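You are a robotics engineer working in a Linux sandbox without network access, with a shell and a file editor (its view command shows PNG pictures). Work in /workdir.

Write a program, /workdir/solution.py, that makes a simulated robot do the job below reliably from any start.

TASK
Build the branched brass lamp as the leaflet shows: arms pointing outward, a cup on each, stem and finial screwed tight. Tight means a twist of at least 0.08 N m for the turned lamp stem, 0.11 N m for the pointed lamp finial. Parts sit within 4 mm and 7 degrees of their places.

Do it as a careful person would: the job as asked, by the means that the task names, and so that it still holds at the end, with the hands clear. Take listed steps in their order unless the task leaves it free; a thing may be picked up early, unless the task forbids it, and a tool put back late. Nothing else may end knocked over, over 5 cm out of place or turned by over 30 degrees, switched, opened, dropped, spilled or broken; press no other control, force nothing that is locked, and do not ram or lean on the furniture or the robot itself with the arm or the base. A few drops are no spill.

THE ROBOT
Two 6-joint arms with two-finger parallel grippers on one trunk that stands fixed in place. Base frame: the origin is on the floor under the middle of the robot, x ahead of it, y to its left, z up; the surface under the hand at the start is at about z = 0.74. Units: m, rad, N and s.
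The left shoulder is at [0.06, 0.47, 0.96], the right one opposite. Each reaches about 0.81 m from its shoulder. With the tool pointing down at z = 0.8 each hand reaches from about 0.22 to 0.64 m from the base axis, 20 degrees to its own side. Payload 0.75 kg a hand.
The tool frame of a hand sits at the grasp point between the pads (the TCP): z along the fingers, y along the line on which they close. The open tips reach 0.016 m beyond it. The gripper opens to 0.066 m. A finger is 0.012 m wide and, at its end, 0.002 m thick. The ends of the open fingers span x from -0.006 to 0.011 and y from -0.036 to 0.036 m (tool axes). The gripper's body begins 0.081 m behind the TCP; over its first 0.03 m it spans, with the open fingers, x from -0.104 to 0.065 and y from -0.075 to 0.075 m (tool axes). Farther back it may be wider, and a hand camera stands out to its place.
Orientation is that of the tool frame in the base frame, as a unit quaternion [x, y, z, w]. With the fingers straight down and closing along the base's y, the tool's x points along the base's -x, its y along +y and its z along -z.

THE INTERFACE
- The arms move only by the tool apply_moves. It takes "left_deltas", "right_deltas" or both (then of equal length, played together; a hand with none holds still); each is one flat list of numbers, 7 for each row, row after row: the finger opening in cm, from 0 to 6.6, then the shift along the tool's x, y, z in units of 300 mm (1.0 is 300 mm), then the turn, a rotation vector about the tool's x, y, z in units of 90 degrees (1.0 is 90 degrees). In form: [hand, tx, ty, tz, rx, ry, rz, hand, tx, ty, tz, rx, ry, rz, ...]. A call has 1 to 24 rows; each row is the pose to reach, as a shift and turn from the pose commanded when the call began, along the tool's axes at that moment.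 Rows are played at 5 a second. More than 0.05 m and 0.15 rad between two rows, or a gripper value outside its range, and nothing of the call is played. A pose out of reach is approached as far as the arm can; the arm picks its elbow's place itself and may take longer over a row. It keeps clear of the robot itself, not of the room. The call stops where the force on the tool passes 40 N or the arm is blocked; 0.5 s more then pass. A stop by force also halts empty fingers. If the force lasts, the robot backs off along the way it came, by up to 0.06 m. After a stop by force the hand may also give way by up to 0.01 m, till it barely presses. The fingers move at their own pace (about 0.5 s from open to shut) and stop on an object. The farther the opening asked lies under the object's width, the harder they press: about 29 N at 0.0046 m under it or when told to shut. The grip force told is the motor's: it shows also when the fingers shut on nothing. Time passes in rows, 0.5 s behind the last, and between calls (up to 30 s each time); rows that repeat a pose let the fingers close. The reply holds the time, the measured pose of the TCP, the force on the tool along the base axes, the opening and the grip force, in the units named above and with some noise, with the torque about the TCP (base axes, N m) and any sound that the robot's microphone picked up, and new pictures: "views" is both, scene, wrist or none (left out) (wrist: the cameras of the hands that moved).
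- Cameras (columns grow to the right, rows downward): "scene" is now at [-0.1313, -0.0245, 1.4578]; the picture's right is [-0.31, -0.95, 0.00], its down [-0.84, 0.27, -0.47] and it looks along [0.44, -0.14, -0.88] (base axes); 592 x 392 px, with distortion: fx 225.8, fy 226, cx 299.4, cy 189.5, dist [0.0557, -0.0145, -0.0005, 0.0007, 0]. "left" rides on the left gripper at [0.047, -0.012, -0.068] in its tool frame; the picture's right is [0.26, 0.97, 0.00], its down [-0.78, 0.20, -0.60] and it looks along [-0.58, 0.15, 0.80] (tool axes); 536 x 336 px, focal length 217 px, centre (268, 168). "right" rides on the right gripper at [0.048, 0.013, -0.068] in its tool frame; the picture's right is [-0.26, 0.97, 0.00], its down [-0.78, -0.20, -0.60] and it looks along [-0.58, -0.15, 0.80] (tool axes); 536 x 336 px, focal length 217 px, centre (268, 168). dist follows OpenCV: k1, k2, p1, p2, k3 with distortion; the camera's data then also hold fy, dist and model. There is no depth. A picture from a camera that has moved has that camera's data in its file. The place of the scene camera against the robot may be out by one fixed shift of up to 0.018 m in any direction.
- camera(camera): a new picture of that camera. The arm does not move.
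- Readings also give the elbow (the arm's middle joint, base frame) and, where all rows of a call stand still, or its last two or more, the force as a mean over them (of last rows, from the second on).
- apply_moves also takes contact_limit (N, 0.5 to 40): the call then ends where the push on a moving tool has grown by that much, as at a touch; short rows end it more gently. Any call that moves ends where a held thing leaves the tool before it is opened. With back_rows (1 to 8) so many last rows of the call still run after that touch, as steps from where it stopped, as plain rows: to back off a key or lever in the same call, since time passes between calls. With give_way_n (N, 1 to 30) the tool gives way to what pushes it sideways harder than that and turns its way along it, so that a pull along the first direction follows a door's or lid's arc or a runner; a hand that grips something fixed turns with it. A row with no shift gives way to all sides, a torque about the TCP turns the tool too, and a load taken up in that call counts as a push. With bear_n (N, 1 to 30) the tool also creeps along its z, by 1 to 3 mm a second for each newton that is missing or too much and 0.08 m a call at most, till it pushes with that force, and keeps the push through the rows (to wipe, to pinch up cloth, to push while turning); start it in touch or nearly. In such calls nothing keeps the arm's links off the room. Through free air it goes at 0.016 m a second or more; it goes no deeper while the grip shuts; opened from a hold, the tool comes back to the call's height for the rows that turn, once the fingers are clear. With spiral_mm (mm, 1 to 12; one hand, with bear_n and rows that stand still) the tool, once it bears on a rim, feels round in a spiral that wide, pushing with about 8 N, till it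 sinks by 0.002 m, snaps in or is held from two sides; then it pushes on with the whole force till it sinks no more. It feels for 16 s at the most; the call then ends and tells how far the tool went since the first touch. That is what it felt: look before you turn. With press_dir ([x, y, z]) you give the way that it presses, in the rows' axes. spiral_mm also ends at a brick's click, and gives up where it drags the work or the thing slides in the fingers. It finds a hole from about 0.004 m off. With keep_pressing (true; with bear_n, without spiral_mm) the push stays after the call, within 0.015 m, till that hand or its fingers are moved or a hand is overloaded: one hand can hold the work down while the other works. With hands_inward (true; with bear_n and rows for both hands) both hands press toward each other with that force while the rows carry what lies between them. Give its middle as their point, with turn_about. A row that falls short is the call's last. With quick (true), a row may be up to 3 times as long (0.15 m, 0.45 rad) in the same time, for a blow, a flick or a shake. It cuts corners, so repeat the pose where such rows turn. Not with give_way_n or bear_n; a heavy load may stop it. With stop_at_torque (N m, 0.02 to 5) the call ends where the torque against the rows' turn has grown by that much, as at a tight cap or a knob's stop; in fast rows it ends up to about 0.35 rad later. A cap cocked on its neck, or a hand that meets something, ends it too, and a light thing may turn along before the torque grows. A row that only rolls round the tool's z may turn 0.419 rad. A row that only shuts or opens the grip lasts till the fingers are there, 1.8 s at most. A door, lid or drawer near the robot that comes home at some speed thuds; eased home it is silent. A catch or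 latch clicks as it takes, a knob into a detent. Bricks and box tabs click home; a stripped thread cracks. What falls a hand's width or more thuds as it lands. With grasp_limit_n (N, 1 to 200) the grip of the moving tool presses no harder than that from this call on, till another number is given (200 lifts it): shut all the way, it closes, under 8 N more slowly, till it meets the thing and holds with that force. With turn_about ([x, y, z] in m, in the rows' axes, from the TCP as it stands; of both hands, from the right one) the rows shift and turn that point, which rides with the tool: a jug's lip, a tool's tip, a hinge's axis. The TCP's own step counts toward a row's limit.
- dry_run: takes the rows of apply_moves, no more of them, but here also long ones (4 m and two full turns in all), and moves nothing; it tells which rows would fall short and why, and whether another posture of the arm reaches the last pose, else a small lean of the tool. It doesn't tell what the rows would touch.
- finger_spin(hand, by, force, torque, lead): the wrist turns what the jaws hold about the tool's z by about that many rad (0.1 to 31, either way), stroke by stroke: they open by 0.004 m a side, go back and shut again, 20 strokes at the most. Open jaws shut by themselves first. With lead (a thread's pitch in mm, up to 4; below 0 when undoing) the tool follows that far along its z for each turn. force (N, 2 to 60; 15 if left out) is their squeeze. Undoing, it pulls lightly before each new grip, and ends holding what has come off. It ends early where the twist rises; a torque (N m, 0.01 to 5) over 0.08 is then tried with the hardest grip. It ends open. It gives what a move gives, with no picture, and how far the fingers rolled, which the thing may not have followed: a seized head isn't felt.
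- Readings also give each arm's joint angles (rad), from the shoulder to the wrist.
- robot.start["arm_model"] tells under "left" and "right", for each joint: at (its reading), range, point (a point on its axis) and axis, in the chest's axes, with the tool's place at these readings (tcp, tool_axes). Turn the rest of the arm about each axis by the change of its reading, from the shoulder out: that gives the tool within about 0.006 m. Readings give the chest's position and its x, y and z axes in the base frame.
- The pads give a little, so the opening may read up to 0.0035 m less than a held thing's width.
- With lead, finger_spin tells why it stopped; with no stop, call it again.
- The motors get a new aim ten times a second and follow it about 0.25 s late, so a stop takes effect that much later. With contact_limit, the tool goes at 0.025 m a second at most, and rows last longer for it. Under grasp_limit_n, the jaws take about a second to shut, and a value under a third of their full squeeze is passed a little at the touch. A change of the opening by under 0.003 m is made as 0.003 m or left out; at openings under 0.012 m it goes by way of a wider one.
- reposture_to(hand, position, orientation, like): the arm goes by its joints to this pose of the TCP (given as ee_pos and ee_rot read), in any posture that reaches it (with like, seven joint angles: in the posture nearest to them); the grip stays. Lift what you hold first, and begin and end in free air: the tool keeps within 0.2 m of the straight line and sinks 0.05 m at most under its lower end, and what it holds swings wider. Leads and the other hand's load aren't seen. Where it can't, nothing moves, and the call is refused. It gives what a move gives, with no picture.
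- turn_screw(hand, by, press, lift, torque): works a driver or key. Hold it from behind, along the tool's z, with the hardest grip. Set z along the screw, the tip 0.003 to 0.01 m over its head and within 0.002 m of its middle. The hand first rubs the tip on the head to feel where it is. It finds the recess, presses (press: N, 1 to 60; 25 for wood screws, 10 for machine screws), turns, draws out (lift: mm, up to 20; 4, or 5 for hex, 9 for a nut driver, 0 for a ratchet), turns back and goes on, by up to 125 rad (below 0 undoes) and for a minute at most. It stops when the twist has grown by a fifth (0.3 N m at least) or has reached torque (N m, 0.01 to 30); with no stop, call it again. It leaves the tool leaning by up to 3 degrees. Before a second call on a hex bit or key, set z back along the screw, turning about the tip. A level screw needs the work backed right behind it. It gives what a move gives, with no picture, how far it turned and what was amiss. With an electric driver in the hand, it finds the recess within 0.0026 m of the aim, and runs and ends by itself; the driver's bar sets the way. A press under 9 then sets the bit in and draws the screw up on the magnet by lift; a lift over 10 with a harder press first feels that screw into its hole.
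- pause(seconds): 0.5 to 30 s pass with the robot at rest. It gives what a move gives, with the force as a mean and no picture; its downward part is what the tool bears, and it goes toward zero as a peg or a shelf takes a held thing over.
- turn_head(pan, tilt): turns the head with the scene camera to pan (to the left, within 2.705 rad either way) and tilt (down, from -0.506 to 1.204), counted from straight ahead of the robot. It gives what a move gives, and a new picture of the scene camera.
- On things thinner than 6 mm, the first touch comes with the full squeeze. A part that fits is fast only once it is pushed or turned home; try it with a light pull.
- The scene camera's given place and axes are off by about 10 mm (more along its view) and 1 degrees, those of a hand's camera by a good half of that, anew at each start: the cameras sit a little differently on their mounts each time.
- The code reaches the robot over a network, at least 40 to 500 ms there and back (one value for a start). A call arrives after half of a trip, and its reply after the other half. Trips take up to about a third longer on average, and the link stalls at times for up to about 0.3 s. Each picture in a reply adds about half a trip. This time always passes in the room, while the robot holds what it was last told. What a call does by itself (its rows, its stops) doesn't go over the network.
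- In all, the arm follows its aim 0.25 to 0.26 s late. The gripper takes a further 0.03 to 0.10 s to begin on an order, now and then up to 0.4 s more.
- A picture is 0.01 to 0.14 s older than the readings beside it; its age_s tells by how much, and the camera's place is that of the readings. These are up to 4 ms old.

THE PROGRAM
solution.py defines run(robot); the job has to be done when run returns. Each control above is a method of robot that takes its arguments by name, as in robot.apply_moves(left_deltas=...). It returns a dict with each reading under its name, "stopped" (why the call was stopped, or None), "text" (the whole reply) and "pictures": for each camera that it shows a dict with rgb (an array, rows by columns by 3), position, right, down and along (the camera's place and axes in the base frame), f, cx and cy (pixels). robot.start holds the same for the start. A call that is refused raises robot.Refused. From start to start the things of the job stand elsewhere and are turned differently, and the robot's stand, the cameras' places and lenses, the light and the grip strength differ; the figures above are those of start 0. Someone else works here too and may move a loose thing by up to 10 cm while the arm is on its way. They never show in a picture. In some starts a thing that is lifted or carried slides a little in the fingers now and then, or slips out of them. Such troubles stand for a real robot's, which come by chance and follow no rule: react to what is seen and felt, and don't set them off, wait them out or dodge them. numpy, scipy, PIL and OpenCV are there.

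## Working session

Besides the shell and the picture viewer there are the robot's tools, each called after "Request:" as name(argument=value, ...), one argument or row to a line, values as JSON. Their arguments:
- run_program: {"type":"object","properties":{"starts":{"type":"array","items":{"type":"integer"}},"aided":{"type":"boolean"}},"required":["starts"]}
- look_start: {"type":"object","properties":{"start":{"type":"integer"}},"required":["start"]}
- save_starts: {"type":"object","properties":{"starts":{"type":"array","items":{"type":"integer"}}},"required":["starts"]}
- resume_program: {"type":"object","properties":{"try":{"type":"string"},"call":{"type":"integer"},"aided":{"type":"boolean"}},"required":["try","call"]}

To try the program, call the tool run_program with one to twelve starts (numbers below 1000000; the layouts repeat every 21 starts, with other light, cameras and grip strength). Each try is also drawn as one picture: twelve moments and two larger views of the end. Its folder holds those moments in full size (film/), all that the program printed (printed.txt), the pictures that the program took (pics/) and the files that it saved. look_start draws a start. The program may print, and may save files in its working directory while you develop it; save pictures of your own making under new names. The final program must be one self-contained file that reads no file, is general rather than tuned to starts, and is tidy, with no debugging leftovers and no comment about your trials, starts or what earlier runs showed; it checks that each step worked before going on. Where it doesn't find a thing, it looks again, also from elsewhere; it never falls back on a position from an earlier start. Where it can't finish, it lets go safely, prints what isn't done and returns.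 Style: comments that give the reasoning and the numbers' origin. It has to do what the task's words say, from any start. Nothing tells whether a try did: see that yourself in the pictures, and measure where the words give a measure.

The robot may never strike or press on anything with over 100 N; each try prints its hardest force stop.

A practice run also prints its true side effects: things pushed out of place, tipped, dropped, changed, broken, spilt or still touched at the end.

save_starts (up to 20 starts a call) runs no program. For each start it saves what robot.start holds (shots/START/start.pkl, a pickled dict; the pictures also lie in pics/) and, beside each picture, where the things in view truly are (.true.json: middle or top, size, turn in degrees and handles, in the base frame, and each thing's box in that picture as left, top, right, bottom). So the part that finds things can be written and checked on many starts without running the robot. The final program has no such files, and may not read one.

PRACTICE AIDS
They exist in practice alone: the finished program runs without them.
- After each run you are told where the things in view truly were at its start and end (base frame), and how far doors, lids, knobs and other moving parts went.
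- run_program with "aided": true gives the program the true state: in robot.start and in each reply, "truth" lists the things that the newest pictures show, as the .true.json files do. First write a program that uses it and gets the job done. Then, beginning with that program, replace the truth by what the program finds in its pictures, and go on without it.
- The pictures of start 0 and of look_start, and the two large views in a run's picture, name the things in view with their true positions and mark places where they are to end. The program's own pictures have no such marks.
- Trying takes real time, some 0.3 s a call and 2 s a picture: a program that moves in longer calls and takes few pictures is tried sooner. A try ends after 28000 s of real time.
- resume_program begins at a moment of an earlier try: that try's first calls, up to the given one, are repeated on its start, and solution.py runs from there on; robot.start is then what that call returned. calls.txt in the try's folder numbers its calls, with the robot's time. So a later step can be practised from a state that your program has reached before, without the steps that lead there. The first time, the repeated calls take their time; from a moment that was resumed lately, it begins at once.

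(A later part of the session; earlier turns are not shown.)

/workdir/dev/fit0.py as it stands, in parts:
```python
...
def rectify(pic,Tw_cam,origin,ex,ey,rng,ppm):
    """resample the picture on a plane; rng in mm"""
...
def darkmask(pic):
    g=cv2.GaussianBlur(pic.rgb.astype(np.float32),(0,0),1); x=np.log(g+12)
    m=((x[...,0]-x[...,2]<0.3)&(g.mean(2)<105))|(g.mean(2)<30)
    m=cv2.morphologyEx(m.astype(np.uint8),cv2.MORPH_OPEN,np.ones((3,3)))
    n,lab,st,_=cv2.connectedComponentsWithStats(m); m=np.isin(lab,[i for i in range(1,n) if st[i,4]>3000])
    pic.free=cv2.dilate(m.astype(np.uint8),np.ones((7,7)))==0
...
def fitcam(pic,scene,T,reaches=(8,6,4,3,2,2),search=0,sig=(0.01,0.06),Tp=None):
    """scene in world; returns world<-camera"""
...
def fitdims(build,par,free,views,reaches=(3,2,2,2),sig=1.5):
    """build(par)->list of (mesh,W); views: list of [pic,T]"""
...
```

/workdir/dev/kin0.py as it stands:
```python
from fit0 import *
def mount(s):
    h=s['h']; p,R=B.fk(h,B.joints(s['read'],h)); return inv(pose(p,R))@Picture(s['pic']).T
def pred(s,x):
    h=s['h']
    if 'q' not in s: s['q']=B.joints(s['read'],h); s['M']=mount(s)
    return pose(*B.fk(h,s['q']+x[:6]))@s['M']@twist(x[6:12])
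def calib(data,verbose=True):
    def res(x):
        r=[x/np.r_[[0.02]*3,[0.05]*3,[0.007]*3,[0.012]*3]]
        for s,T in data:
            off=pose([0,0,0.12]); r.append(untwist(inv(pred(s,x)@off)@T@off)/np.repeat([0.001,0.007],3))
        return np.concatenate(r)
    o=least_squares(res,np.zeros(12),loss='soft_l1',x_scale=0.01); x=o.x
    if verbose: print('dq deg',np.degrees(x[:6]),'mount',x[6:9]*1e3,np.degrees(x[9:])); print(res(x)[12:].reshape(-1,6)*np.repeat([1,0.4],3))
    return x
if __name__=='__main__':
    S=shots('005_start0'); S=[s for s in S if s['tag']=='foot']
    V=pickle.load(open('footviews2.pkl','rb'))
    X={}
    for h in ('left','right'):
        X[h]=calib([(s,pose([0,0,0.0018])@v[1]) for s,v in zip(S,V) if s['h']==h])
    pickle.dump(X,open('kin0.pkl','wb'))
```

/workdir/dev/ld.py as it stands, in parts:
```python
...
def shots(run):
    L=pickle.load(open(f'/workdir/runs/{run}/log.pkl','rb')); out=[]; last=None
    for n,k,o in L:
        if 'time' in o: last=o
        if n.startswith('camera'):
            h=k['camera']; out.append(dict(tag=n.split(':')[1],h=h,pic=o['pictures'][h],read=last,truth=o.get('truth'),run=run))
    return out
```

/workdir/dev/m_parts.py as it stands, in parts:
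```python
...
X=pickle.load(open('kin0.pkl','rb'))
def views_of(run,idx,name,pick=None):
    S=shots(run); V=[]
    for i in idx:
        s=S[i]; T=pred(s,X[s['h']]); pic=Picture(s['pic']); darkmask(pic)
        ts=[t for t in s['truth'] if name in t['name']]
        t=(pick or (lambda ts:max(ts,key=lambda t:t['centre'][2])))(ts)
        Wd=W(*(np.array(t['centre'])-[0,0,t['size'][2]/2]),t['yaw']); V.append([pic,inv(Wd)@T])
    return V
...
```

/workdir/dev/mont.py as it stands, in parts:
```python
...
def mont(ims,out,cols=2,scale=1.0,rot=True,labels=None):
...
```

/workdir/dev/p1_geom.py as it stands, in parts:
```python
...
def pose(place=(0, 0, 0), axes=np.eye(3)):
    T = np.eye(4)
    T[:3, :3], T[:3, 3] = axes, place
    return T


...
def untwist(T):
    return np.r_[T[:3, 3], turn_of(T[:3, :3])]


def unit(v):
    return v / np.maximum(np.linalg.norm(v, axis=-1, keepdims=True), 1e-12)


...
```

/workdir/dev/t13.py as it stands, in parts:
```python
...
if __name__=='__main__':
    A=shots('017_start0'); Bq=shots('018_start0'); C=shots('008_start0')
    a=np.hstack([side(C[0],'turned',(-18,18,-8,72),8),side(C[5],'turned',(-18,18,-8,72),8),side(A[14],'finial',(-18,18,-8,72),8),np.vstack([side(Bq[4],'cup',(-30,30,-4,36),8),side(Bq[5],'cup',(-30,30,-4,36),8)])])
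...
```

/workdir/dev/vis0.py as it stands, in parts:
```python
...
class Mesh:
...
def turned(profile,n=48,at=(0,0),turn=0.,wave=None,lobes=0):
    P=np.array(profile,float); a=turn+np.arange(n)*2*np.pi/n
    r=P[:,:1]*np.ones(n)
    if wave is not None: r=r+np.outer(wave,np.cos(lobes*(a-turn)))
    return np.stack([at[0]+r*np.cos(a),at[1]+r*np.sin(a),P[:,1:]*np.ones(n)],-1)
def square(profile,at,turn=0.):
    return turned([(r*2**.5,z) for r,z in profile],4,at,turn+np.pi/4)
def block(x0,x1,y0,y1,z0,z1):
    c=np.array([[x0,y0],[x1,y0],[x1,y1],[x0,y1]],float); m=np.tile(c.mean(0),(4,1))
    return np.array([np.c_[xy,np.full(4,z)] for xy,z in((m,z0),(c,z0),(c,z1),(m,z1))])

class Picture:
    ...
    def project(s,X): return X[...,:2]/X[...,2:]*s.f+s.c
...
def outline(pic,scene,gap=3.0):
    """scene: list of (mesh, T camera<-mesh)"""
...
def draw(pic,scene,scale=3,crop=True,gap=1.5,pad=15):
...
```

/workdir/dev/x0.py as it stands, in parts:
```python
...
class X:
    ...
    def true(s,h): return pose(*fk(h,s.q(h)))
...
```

View /workdir/view/a.png

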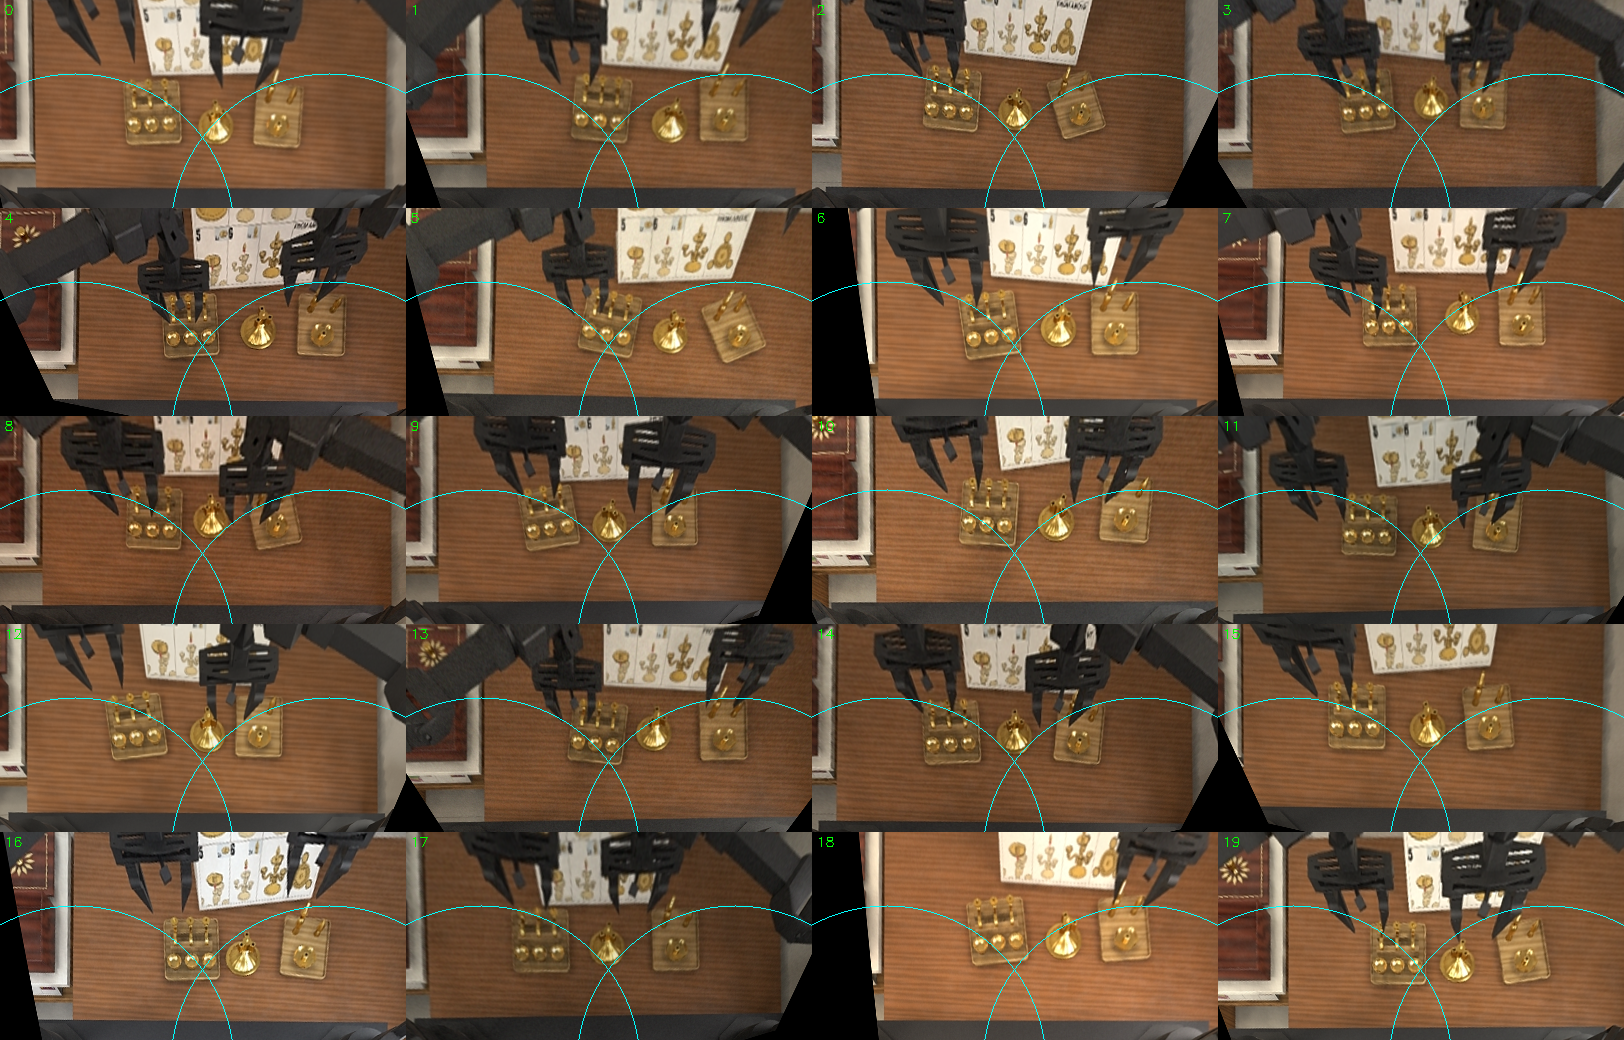

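```bash
cd /workdir/dev && cat > t14.py <<'E'
from m_parts import *
def crop_arm(run,i,pick,size=520):
    V=views_of(run,[i],'curved',pick); pic,T=V[0]
    c=pic.project(inv(T)[:3,3][None]+inv(T)[:3,:3]@[0,0,0.025])[0]; d=np.linalg.norm(T[:3,3]-[0,0,0.025]); r=int(217*0.06/d)
    im=cv2.getRectSubPix(np.ascontiguousarray(pic.rgb[...,::-1]),(2*r,2*r),(float(c[0]),float(c[1])))
    return cv2.resize(im,(size,size),interpolation=cv2.INTER_CUBIC)
for r in ('013_start0','014_start0','015_start0','016_start0'):
    print(r,[(i,s['h'][0],s['tag']) for i,s in enumerate(shots(r))])
mid=lambda ts:sorted(ts,key=lambda t:t['centre'][1])[len(ts)//2]
ims=[crop_arm('013_start0',5,None)]+[crop_arm('005_start0',i,mid) for i in (25,27,28,30,31)]
mont(ims,'/workdir/view/a.png',3,1)
E
python3 t14.py
```

```text
013_start0 [(0, 'l', 'over'), (1, 'l', 'at'), (2, 'l', 'shut'), (3, 'l', 'lifted'), (4, 'l', 'own'), (5, 'r', 'side')]
014_start0 [(0, 'l', 'own'), (1, 'l', 'own'), (2, 'l', 'own'), (3, 'l', 'own'), (4, 'l', 'own'), (5, 'l', 'own'), (6, 'l', 'own')]
015_start0 [(0, 'l', 'own'), (1, 'l', 'own'), (2, 'l', 'own'), (3, 'l', 'own'), (4, 'l', 'own'), (5, 'l', 'own'), (6, 'l', 'own')]
016_start0 [(0, 'l', 'shut'), (1, 'l', 'lift'), (2, 'l', 'wait'), (3, 'l', 'wait'), (4, 'l', 'far'), (5, 'l', 'settled'), (6, 'l', 'far'), (7, 'l', 'settled'), (8, 'l', 'far'), (9, 'l', 'settled'), (10, 'l', 'laid'), (11, 'l', 'shut'), (12, 'l', 'lift'), (13, 'l', 'wait'), (14, 'l', 'wait'), (15, 'l', 'far'), (16, 'l', 'settled'), (17, 'l', 'far'), (18, 'l', 'settled'), (19, 'l', 'far'), (20, 'l', 'settled'), (21, 'l', 'laid'), (22, 'l', 'shut'), (23, 'l', 'lift'), (24, 'l', 'wait'), (25, 'l', 'wait'), (26, 'l', 'far'), (27, 'l', 'settled'), (28, 'l', 'far'), (29, 'l', 'settled'), (30, 'l', 'far'), (31, 'l',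 'settled'), (32, 'l', 'laid')]
```

View /workdir/view/a.png

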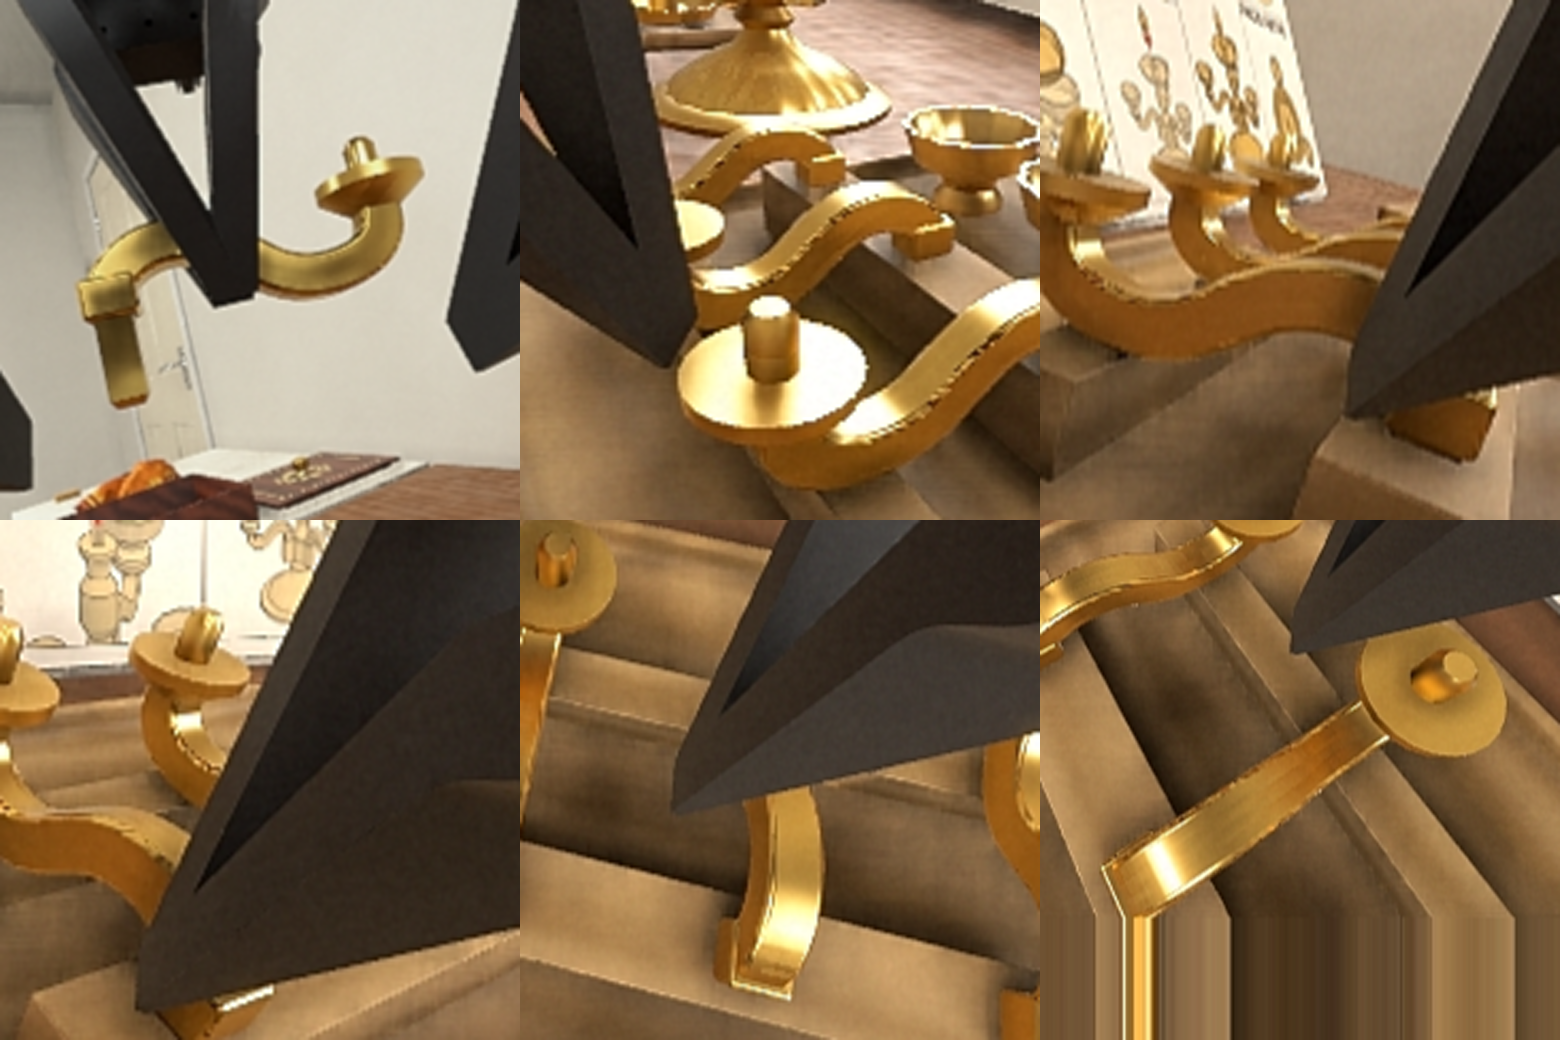

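```bash
cd /workdir/dev && cat > m_arm.py <<'E'
from m_parts import *
def swept(line,hw,ht,n=22):
    line=np.array(line,float); s=np.r_[0,np.cumsum(np.linalg.norm(np.diff(line,axis=0),axis=1))]
    c=CubicSpline(s,line); u=np.linspace(0,s[-1],n); P=c(u); t=unit(c(u,1)); nr=t[:,::-1]*[1,-1]
    R=np.stack([np.c_[P[:,0]+a*ht*nr[:,0],np.full(n,b*hw),P[:,1]+a*ht*nr[:,1]] for a,b in((1,1),(-1,1),(-1,-1),(1,-1))],1)
    return np.concatenate([np.tile(R[0].mean(0),(1,4,1)),R,np.tile(R[-1].mean(0),(1,4,1))])
XS=[0,6,15,25,35,48,58,64,64.5]
def arm(p):
    line=[(p['x0'],4),(p['x1'],p['z1']),(15,p['z2']),(25,p['z3']),(35,p['z4']),(48,p['z5']),(p['x6'],p['z6']),(p['x7'],9),(p['xd'],14)]
    return [(Mesh(swept(line,p['hw'],p['ht']),
      square([(0,-p['tl']),(p['th']-1,-p['tl']),(p['th'],1-p['tl']),(p['th'],0),(p['ch'],0),(p['ch'],p['ct']),(0,p['ct'])],(0,0)),
      turned([(0,p['d0']),(5,p['d0']),(13,p['d1']),(13,p['d2']),(p['pr'],p['d2']),(p['pr'],p['pt']-1),(p['pr']-1,p['pt']),(0,p['pt'])],32,(p['xd'],0)),sharp=50),I)]
par=dict(x0=0,x1=6,z1=11.5,z2=14.5,z3=12,z4=4.5,z5=-0.3,x6=58,z6=2.5,x7=64,xd=64.5,hw=5,ht=4.1,tl=20,th=4,ch=5.6,ct=8,d0=12,d1=16.5,d2=19.5,pr=3.8,pt=29)
def arm_views(run,idx,held=False):
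    S=shots(run); V=[]
    for i in idx:
        s=S[i]; T=pred(s,X[s['h']]); pic=Picture(s['pic']); darkmask(pic)
        ts=[t for t in s['truth'] if 'curved' in t['name']]
        if held: ts=[max(ts,key=lambda t:t['centre'][2])]
        for t in ts:
            Wd=W(*t['centre'],t['yaw'])@pose([-0.0365,0,-0.0055]); v=[pic,inv(Wd)@T]
            n=len(outline(pic,[(arm(par)[0][0],inv(v[1]))],2)[0]['uv'])
            if n>120: V.append(v)
    return V
if __name__=='__main__':
    print([ (t['name'],t['size']) for t in shots('005_start0')[22]['truth']]+[ (t['name'],t['size']) for t in shots('005_start0')[15]['truth']])
    V=arm_views('013_start0',[5,4,3],True)+arm_views('013_start0',[0,1])+arm_views('005_start0',range(23,32))
    good=[]
    for k,v in enumerate(V):
        v[1],q=fitcam(v[0],arm(par),v[1],search=25 if k==0 else 12,sig=(0.004,0.05 if k==0 else 0.02),reaches=(8,6,4,3,2,2)); print(k,round(q,2),end='; ')
        if q>0.42 or k<3: good.append(v)
    V=good; print(len(V))
    par=fitdims(arm,par,[k for k in par if k not in ('d0',)],V,(4,3,3,2,2,2),sig=1.0)
    mont([draw(V[i][0],[(m,inv(V[i][1])@w) for m,w in arm(par)],-520,gap=2.5,pad=6) for i in (0,1,4,len(V)//2,len(V)-3,len(V)-1)],'/workdir/view/a.png',3,1)
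E
python3 m_arm.py
```

```text
[('brass lamp foot', [0.128, 0.128, 0.087]), ('curved lamp arm', [0.083, 0.026, 0.049]), ('small lamp cup', [0.049, 0.049, 0.03]), ('curved lamp arm', [0.083, 0.026, 0.049]), ('small lamp cup', [0.049, 0.049, 0.03]), ('curved lamp arm', [0.083, 0.026, 0.049]), ('small lamp cup', [0.049, 0.049, 0.03]), ('five-spout lamp dish', [0.086, 0.086, 0.022]), ('turned lamp stem', [0.025, 0.025, 0.1]), ('pointed lamp finial', [0.023, 0.023, 0.054]), ('lamp arm tray', [0.2, 0.22, 0.027]), ('lamp stem tray', [0.17, 0.22, 0.016]), ('branched lamp leaflet', [0.42, 0.193, 0.265]), ('brass lamp foot', [0.128, 0.128, 0.087]), ('curved lamp arm', [0.083, 0.026, 0.049]), ('small lamp cup', [0.049, 0.049, 0.03]), ('curved lamp arm', [0.083, 0.026, 0.049]), ('small lamp cup', [0.049, 0.049, 0.03]), ('curved lamp arm', [0.083, 0.026, 0.049]), ('small lamp cup', [0.049, 0.049, 0.03]), ('five-spout lamp dish', [0.086, 0.086, 0.022]), ('turned lamp stem', [0.025, 0.025, 0.1]), ('pointed lamp finial', [0.023, 0.023, 0.054]), ('lamp stem tray', [0.17, 0.22, 0.016]), ('lamp arm tray', [0.2, 0.22, 0.027]), ('branched lamp leaflet', [0.42, 0.193, 0.265])]
0 0.78; 1 0.67; 2 0.58; 3 0.75; 4 0.78; 5 0.77; 6 0.4; 7 0.77; 8 0.56; 9 0.77; 10 0.8; 11 0.77; 12 0.82; 13 0.8; 14 0.75; 15 0.63; 16 0.63; 17 0.6; 18 0.63; 19 0.57; 20 0.48; 21 0.51; 22 0.51; 23 0.51; 24 0.47; 25 0.18; 26 0.78; 27 0.45; 28 0.67; 29 0.84; 30 0.56; 31 0.59; 32 0.85; 33 0.87; 32
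x0=-0.39(0.17)  x1=5.84(0.84)  z1=11.86(0.49)  z2=14.13(0.09)  z3=11.75(0.11)  z4=4.00(0.11)  z5=-0.43(0.10)  x6=58.43(0.86)  z6=2.05(0.51)  x7=64.38(0.16)  xd=64.10(0.14)  hw=4.63(0.02)  ht=4.42(0.02)  tl=19.58(0.21)  th=3.92(0.06)  ch=5.68(0.03)  ct=7.79(0.09)  d1=17.33(0.10)  d2=20.26(0.10)  pr=3.83(0.02)  pt=29.90(0.13)  inl 0.66
```

View /workdir/view/a.png

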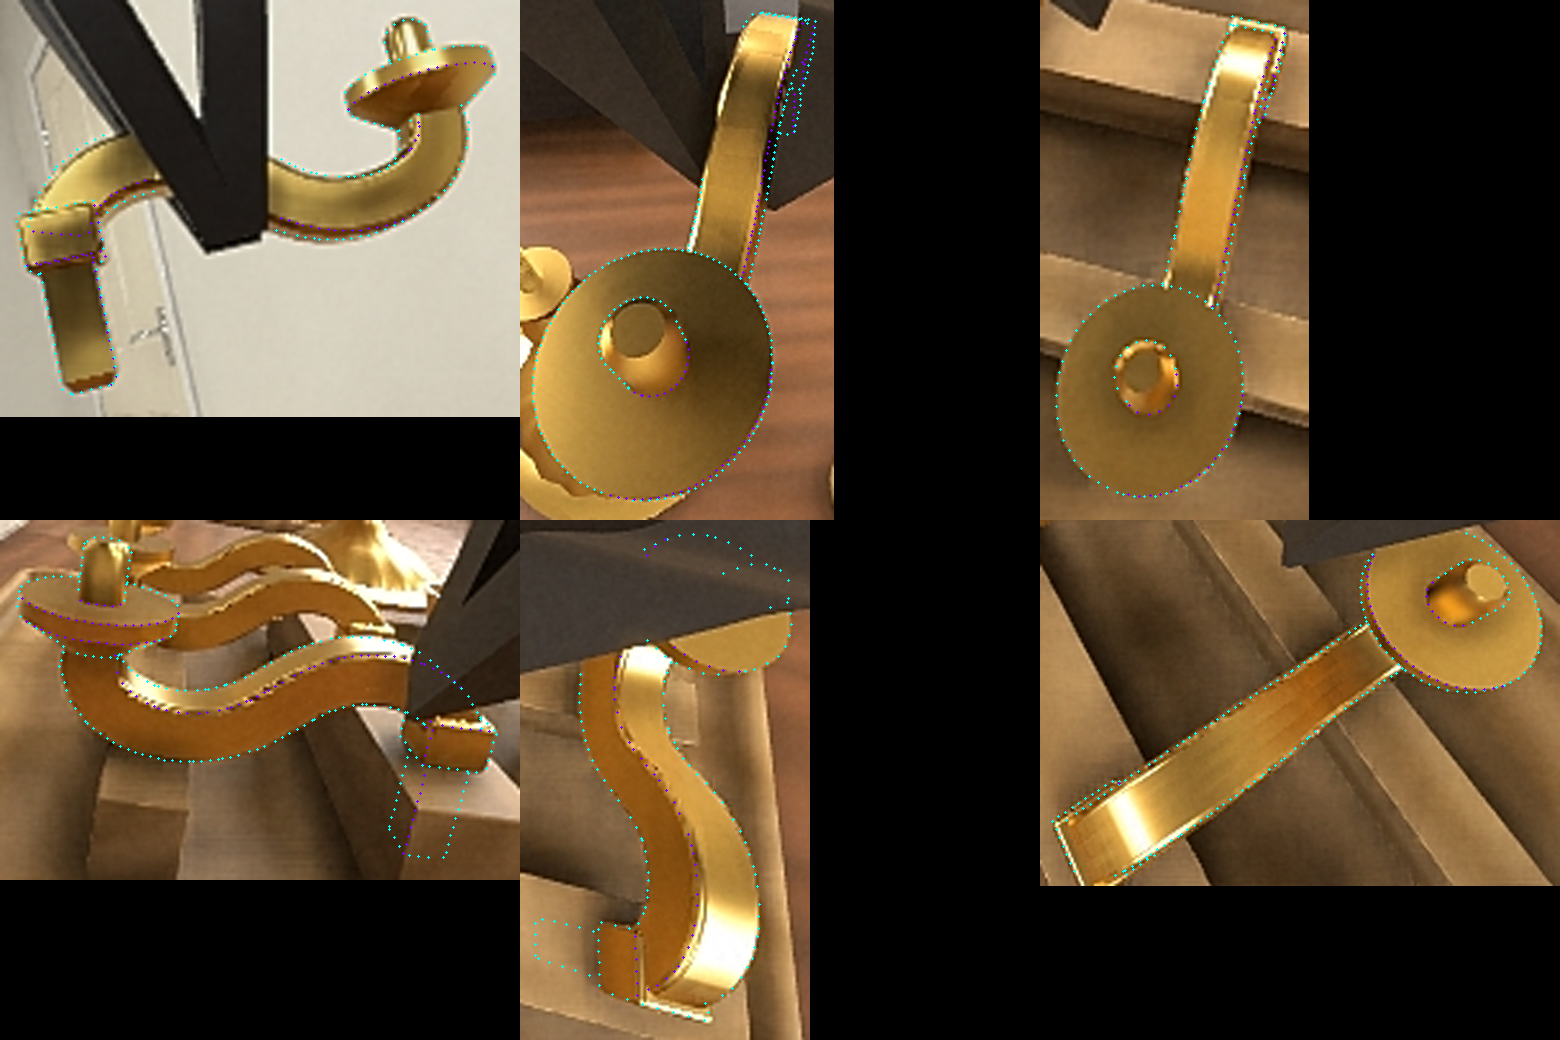

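```bash
cd /workdir/dev && python3 - <<'E'
import re
s=open('m_arm.py').read()
s=s.replace("def swept(line,hw,ht,n=22):","def swept(line,hw,ht,bv,n=22):")
s=s.replace("R=np.stack([np.c_[P[:,0]+a*ht*nr[:,0],np.full(n,b*hw),P[:,1]+a*ht*nr[:,1]] for a,b in((1,1),(-1,1),(-1,-1),(1,-1))],1)",
 "R=np.stack([np.c_[P[:,0]+a*nr[:,0],np.full(n,b),P[:,1]+a*nr[:,1]] for a,b in((ht,hw-bv),(ht-bv,hw),(bv-ht,hw),(-ht,hw-bv),(-ht,bv-hw),(bv-ht,-hw),(ht-bv,-hw),(ht,bv-hw))],1)")
s=s.replace("(1,4,1)","(1,8,1)").replace("p['hw'],p['ht'])","p['hw'],p['ht'],p['bv'])")
s=re.sub(r"par=dict\(x0.*\n","par=dict(x0=-0.3,x1=6,z1=11.9,z2=14.1,z3=11.7,z4=3.9,z5=-0.5,x6=58.4,z6=2,x7=64.2,xd=64,hw=4.8,ht=4.5,bv=0.7,tl=19,th=4,ch=5.7,ct=8,d0=12.5,d1=17,d2=20,pr=3.85,pt=30)\n",s)
s=s.replace("    print([ (t['name']","    #print([ (t['name']").replace("not in ('d0',)","not in ('d0','x1','x6','d2','xd','pt')").replace("q>0.42 or k<3","q>0.55 or k<1")
open('m_arm.py','w').write(s)
E
python3 m_arm.py | tail -1
cat > t15.py <<'E'
from m_parts import *
S=shots('005_start0'); ims=[]
def tv(i,name,z,rng,ppm):
    s=S[i]; T=pred(s,X[s['h']]); pic=Picture(s['pic']); t=[t for t in s['truth'] if name in t['name']][0]; a=np.radians(t['yaw']+90)
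    return rectify(pic,T,[*t['centre'][:2],z],[np.cos(a),np.sin(a),0],[-np.sin(a),np.cos(a),0],rng,ppm)
ims=[tv(22,'arm tray',0.756,(-125,125,-115,115),3),tv(23,'arm tray',0.767,(-125,125,-115,115),3),tv(15,'stem tray',0.756,(-125,125,-115,115),3),tv(13,'dish',0.759,(-50,50,-46,46),7.5)]
mont(ims,'/workdir/view/a.png',2,1,rot=False)
for t in S[22]['truth']:
    if 'leaf' in t['name'] or 'tray' in t['name'] or 'dish' in t['name']: print({k:v for k,v in t.items() if k!='box'})
E
python3 t15.py
```

```text
x0=-0.21(0.23)  z1=11.75(0.10)  z2=14.15(0.09)  z3=11.64(0.09)  z4=3.94(0.09)  z5=-0.46(0.09)  z6=2.14(0.12)  x7=64.22(0.10)  hw=4.66(0.03)  ht=4.86(0.05)  bv=0.56(0.08)  tl=18.39(0.26)  th=3.78(0.06)  ch=5.68(0.04)  ct=7.95(0.10)  d1=17.05(0.05)  pr=3.80(0.02)  inl 0.71
{'name': 'five-spout lamp dish', 'centre': [0.441, -0.259, 0.756], 'size': [0.086, 0.086, 0.022], 'yaw': -94.0, 'tilt': 0, 'foot_top_z': [0.745, 0.767]}
{'name': 'lamp arm tray', 'centre': [0.489, 0.195, 0.753], 'size': [0.2, 0.22, 0.027], 'yaw': -87.0, 'tilt': 0, 'foot_top_z': [0.74, 0.767]}
{'name': 'lamp stem tray', 'centre': [0.483, -0.262, 0.748], 'size': [0.17, 0.22, 0.016], 'yaw': -94.0, 'tilt': 0, 'foot_top_z': [0.74, 0.756]}
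{'name': 'branched lamp leaflet', 'centre': [0.733, -0.008, 0.873], 'size': [0.42, 0.193, 0.265], 'yaw': -88.0, 'tilt': 0, 'foot_top_z': [0.74, 1.005]}
```

View /workdir/view/a.png

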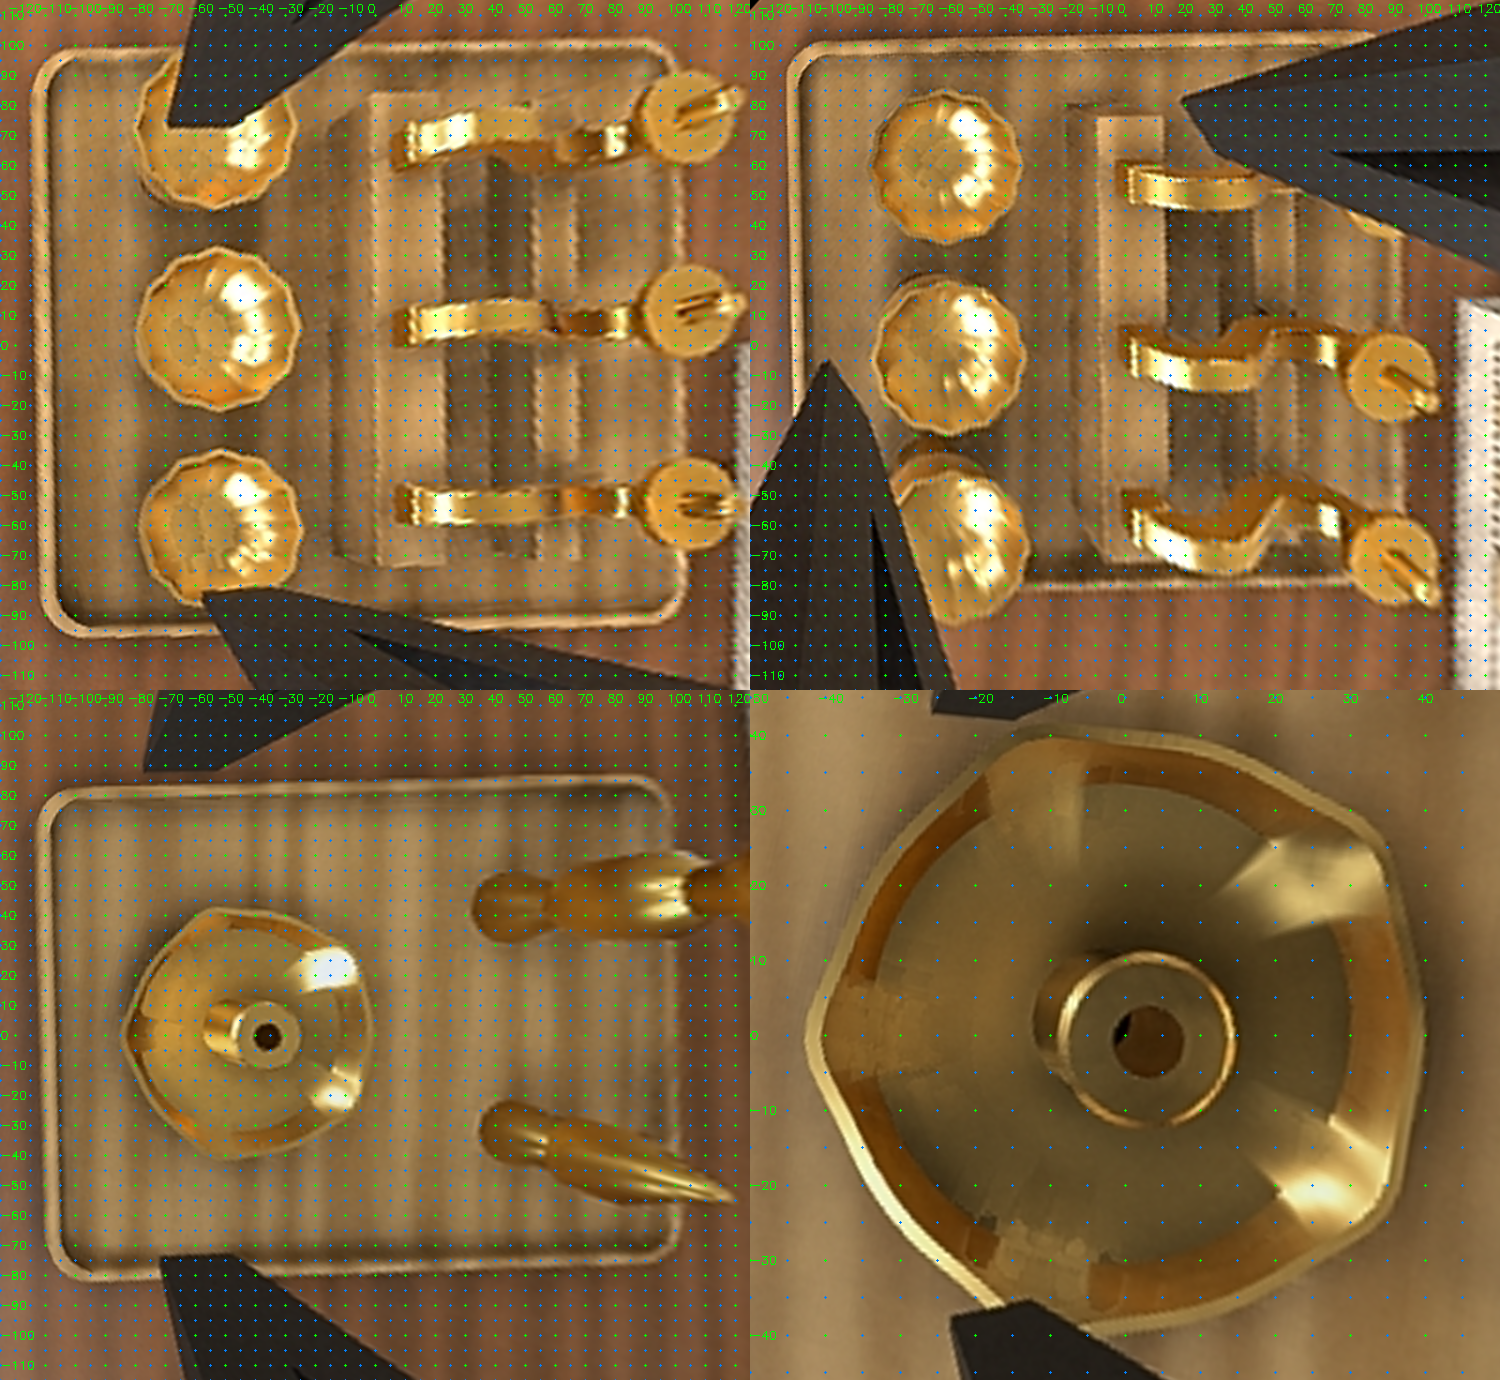

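```bash
cd /workdir/dev && cat > m_tray.py <<'E'
from m_arm import *
import m_arm
AP=dict(m_arm.par,x0=-0.2,z1=11.75,z2=14.15,z3=11.65,z4=3.95,z5=-0.45,z6=2.15,x7=64.2,hw=4.75,ht=4.85,bv=0.6,th=3.9,pr=3.8)
ARM=arm(AP)[0][0]
def cupm(ph): return Mesh(turned([(0,0),(13.2,0),(13.3,2.5),(9.7,7.85),(10.8,11.7),(21.3,18.1),(24.3,30),(22.5,30),(19.8,19),(0,13)],48,turn=ph),sharp=50)
CUP=cupm(0)
STEM=Mesh(turned([(0,0),(12.3,0),(12.4,3),(6.9,18.1),(12.25,25.9),(12.5,40.6),(12.2,44.7),(6.9,51.6),(7.4,58.4),(12.3,64),(12.5,67.2),(3.83,67.2),(3.83,99),(2.8,100),(0,100)],40),sharp=50)
FIN=Mesh(turned([(0,0),(11.3,0),(11.3,3.1),(6.1,16.25),(11.3,20.9),(11.5,32.7),(5.9,43),(0.9,54),(0,54)],40),sharp=50)
def dishm(p):
    a=np.arange(80)*2*np.pi/80
    P=[(0,0),(12,0),(p['r1'],p['z1']),(p['r2'],p['z2']),(p['r2']-p['t'],p['z2']),(p['r3'],p['z3']),(p['rb'],p['zb']),(p['rb'],21.3),(p['rb']-.7,22),(p['rh'],22),(p['rh'],10),(0,10)]
    rings=turned(P,80); k=np.exp(-(((a*5+np.pi)%(2*np.pi)-np.pi)/p['sw'])**2)
    for i in (3,4): rings[i,:,:2]*=(1+p['sp']*k/P[i][0])[:,None]; rings[i,:,2]+=p['sz']*k
    rings[2,:,:2]*=(1+p['s1']*k/P[2][0])[:,None]
    return Mesh(rings,sharp=50)
DP=dict(r1=35,z1=4.8,r2=39.5,z2=14,t=2,r3=33,z3=6.5,rb=10.9,zb=4,rh=4.3,sw=1.0,sp=3.5,sz=0,s1=1)
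def trayl(p,hy):
    a=np.concatenate([np.linspace(0,np.pi/2,5)+k*np.pi/2 for k in range(4)]); sg=np.repeat([(1,1),(-1,1),(-1,-1),(1,-1)],5,0)
    ring=lambda i,z: np.c_[sg*[p['hx']-p['cr'],hy-p['cr']]+(p['cr']-i)*np.c_[np.cos(a),np.sin(a)],np.full(20,z)]
    return np.array([np.tile([0,0,0],(20,1)),ring(p['tp'],0),ring(0,p['h']),ring(p['w'],p['h']),ring(p['w']+p['tp'],5),np.tile([0,0,5],(20,1))])
def armtray(p):
    sc=[(Mesh(trayl(p,p['hy']),block(p['a0'],p['a1'],-p['ay'],p['ay'],5,27),block(p['b0'],p['b1'],-p['by'],p['by'],5,p['bz']),sharp=50),I)]
    for k in(-1,0,1): sc+=[(ARM,pose([p['ax']/1e3,k*p['ad']/1e3,0.027])),(CUP,pose([p['cx']/1e3,k*p['cd']/1e3,0.005]))]
    return sc
def stemtray(p):
    return [(Mesh(trayl(p,p['hy']),sharp=50),I),(STEM,pose([p['sx']/1e3,p['sy']/1e3,0.005])),(FIN,pose([p['sx']/1e3,-p['sy']/1e3,0.005])),(dishm(DP),W(p['dx']/1e3,0,0.005,180))]
def tviews(name,idx):
    V=views_of('005_start0',idx,name)
    for v in V: v[1]=W(0,0,0,-90)@v[1]
    return V
if __name__=='__main__':
    ims=[]
    p=dict(hx=110,hy=100,cr=16,tp=0,h=10,w=3.5,a0=-8,a1=14,ay=74,b0=42,b1=55,by=70,bz=21,ax=3.5,ad=55,cx=-60,cd=61.5)
    V=tviews('arm tray',(22,23,24,25,26,27,30,31,32))
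    for v in V: v[1],q=fitcam(v[0],armtray(p),v[1],search=8,sig=(0.003,0.015),reaches=(6,4,3,2))
    p=fitdims(armtray,p,[k for k in p if k not in('hx',)],V,(6,5,4,3,2,2),sig=3)
    ims+=[draw(V[i][0],[(m,inv(V[i][1])@w) for m,w in armtray(p)],1.45,crop=False,gap=3) for i in (1,3,6)]
    p=dict(hx=110,hy=85,cr=16,tp=0,h=10,w=3.5,sx=58,sy=40,dx=-42)
    V=tviews('stem tray',(15,16,17,13,14,8,9))
    for v in V: v[1],q=fitcam(v[0],stemtray(p),v[1],search=8,sig=(0.003,0.015),reaches=(6,4,3,2))
    p=fitdims(stemtray,p,[k for k in p if k not in('hx',)],V,(6,5,4,3,2,2),sig=3)
    ims+=[draw(V[i][0],[(m,inv(V[i][1])@w) for m,w in stemtray(p)],1.45,crop=False,gap=3) for i in (1,)]
    dish=lambda p:[(dishm(p),W(0,0,0,-90))]
    V=views_of('005_start0',(13,14),'dish')+views_of('017_start0',(1,2,3,4,5,6,10),'dish')
    par,im=fit(dish,DP,list(DP),V,'dish',(0,1,3,6))
    ims+=[np.hstack([cv2.resize(a,(388,388)) for a in im[k:k+2]]) for k in(0,2)]
    mont(ims,'/workdir/view/a.png',2,1)
E
python3 m_tray.py
```

```text
hy=99.79(0.04)  cr=13.66(0.20)  tp=0.88(0.04)  h=12.08(0.04)  w=3.81(0.03)  a0=-6.94(0.05)  a1=15.04(0.06)  ay=74.90(0.07)  b0=49.26(0.07)  b1=56.82(0.19)  by=71.01(0.26)  bz=13.34(0.18)  ax=4.22(0.05)  ad=54.99(0.04)  cx=-59.77(0.05)  cd=61.70(0.05)  inl 0.6
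hy=85.38(0.06)  cr=13.82(0.22)  tp=-3.46(0.06)  h=9.35(0.08)  w=3.66(0.04)  sx=56.46(0.09)  sy=39.45(0.05)  dx=-42.55(0.06)  inl 0.61
r1=33.88(0.49)  z1=4.66(0.20)  r2=38.86(0.32)  z2=13.44(0.09)  t=1.95(0.02)  r3=33.28(0.28)  z3=7.03(0.14)  rb=10.40(0.09)  zb=3.73(0.22)  rh=4.20(0.04)  sw=0.96(0.01)  sp=2.84(0.05)  sz=0.05(0.09)  s1=0.49(0.48)  inl 0.85
```

View /workdir/view/a.png

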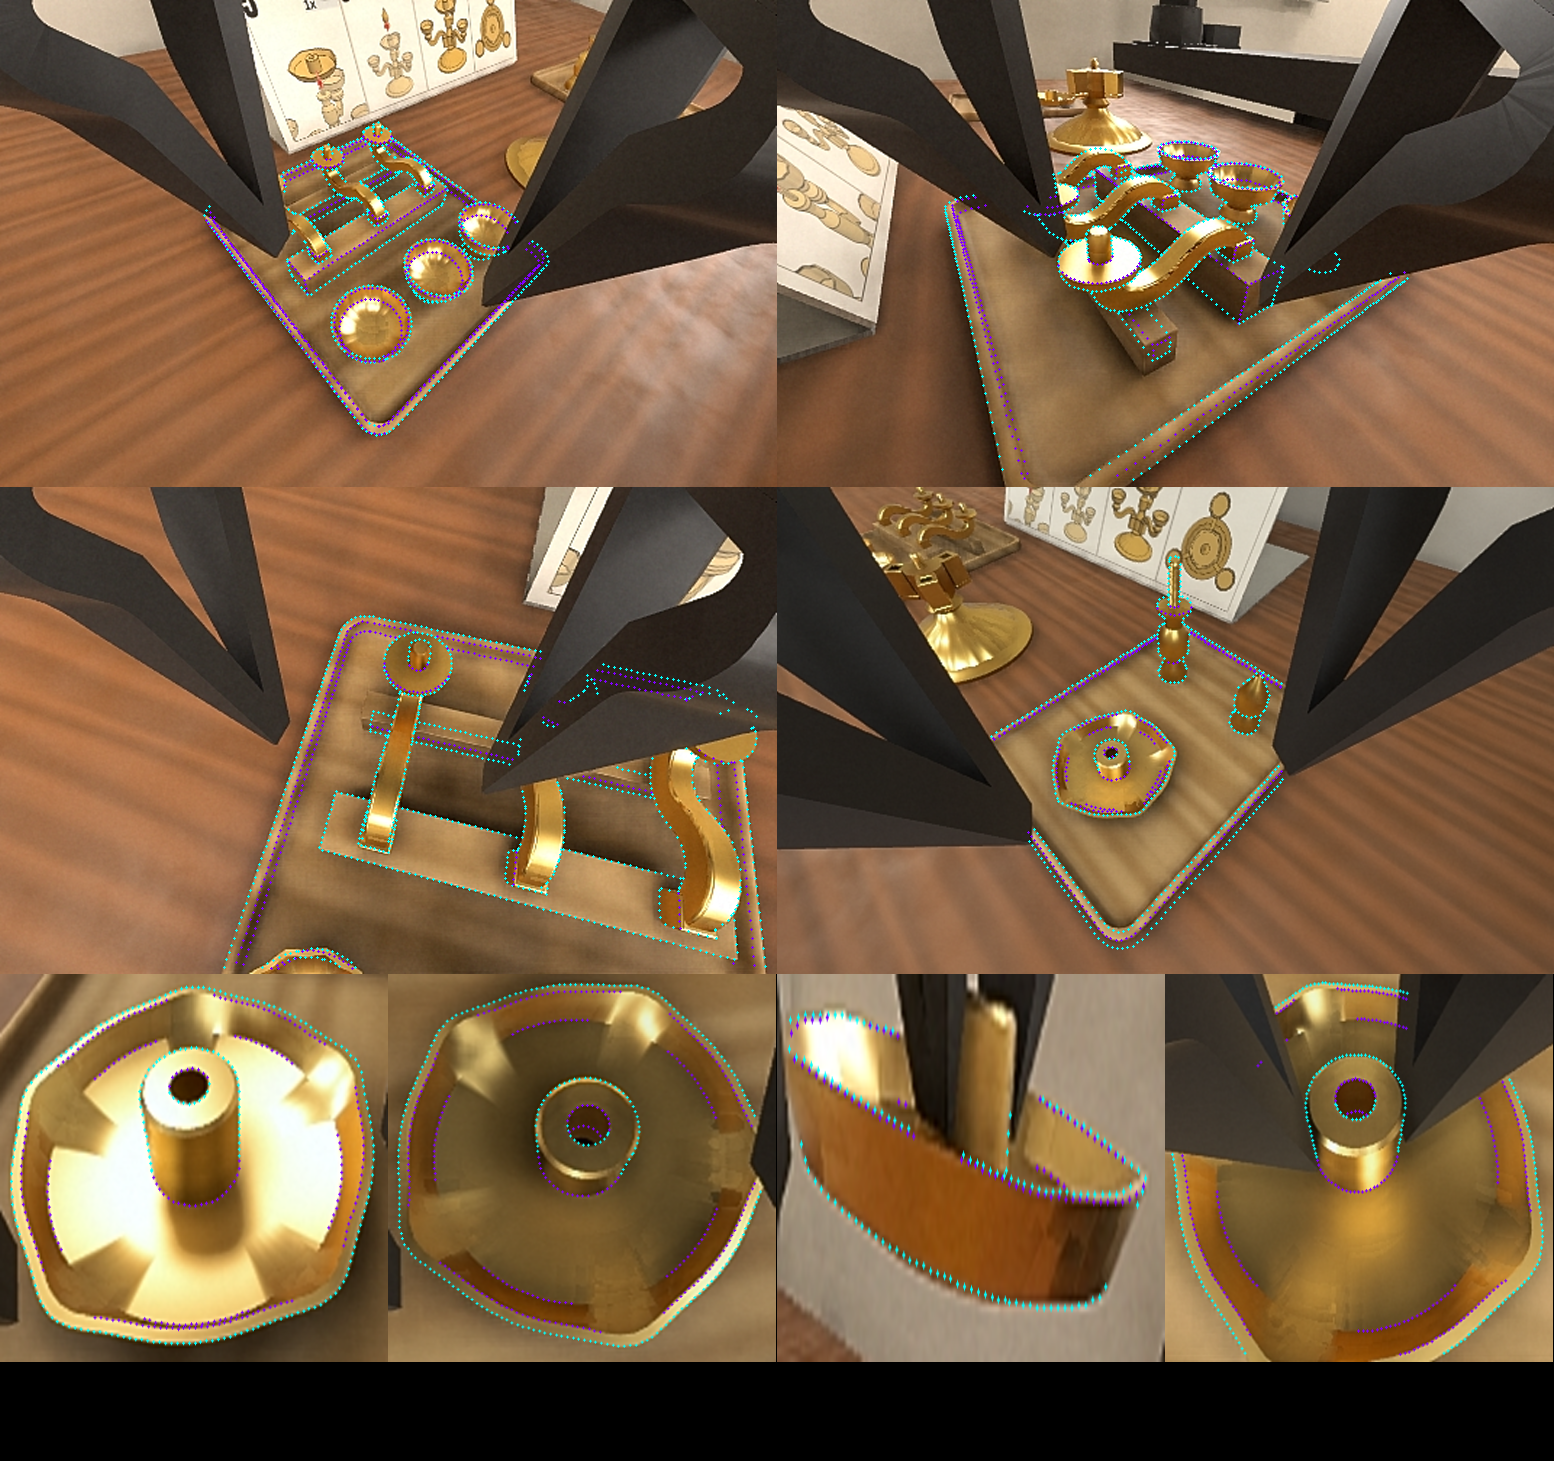

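```bash
cd /workdir/dev && cat > t16.py <<'E'
from m_parts import *
import glob
for i in range(20):
    d=json.load(open(sorted(glob.glob(f'/workdir/shots/{i}/pics/*scene*.true.json'))[0])); L=d if isinstance(d,list) else d.get('things',d)
    print([t['foot_top_z'] for t in L if 'foot' in t['name']][0],end=' ')
print()
for h in('left','right'):
    M=[mount(s) for s in shots('005_start0') if s['h']==h]; E=np.array([untwist(inv(M[0])@m) for m in M])*[1e3,1e3,1e3,57.3,57.3,57.3]
    print(h,E.std(0).round(3),abs(E-E.mean(0)).max(0).round(3))
ims=[]
for i in (0,3,7,11,17,18):
    s=pickle.load(open(f'/workdir/shots/{i}/start.pkl','rb')); pic=Picture(s['pictures']['left' if i%2 else 'right'])
    ims+=[pic.rgb[...,::-1],cv2.applyColorMap(np.clip((pic.yellow+0.3)*200,0,255).astype(np.uint8),cv2.COLORMAP_TURBO)]
mont(ims,'/workdir/view/a.png',4,0.75)
E
python3 t16.py
```

```text
[0.74, 0.827] [0.74, 0.827] [0.74, 0.827] [0.74, 0.827] [0.74, 0.827] [0.74, 0.827] [0.74, 0.827] [0.74, 0.827] [0.74, 0.827] [0.74, 0.827] [0.74, 0.827] [0.74, 0.827] [0.74, 0.827] [0.74, 0.827] [0.74, 0.827] [0.74, 0.827] [0.74, 0.827] [0.74, 0.827] [0.74, 0.827] [0.74, 0.827] 
left [0.125 0.338 0.16  0.057 0.043 0.039] [0.305 0.895 0.312 0.139 0.091 0.08 ]
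right [0.19  0.249 0.179 0.038 0.049 0.063] [0.385 0.676 0.457 0.072 0.144 0.21 ]
```

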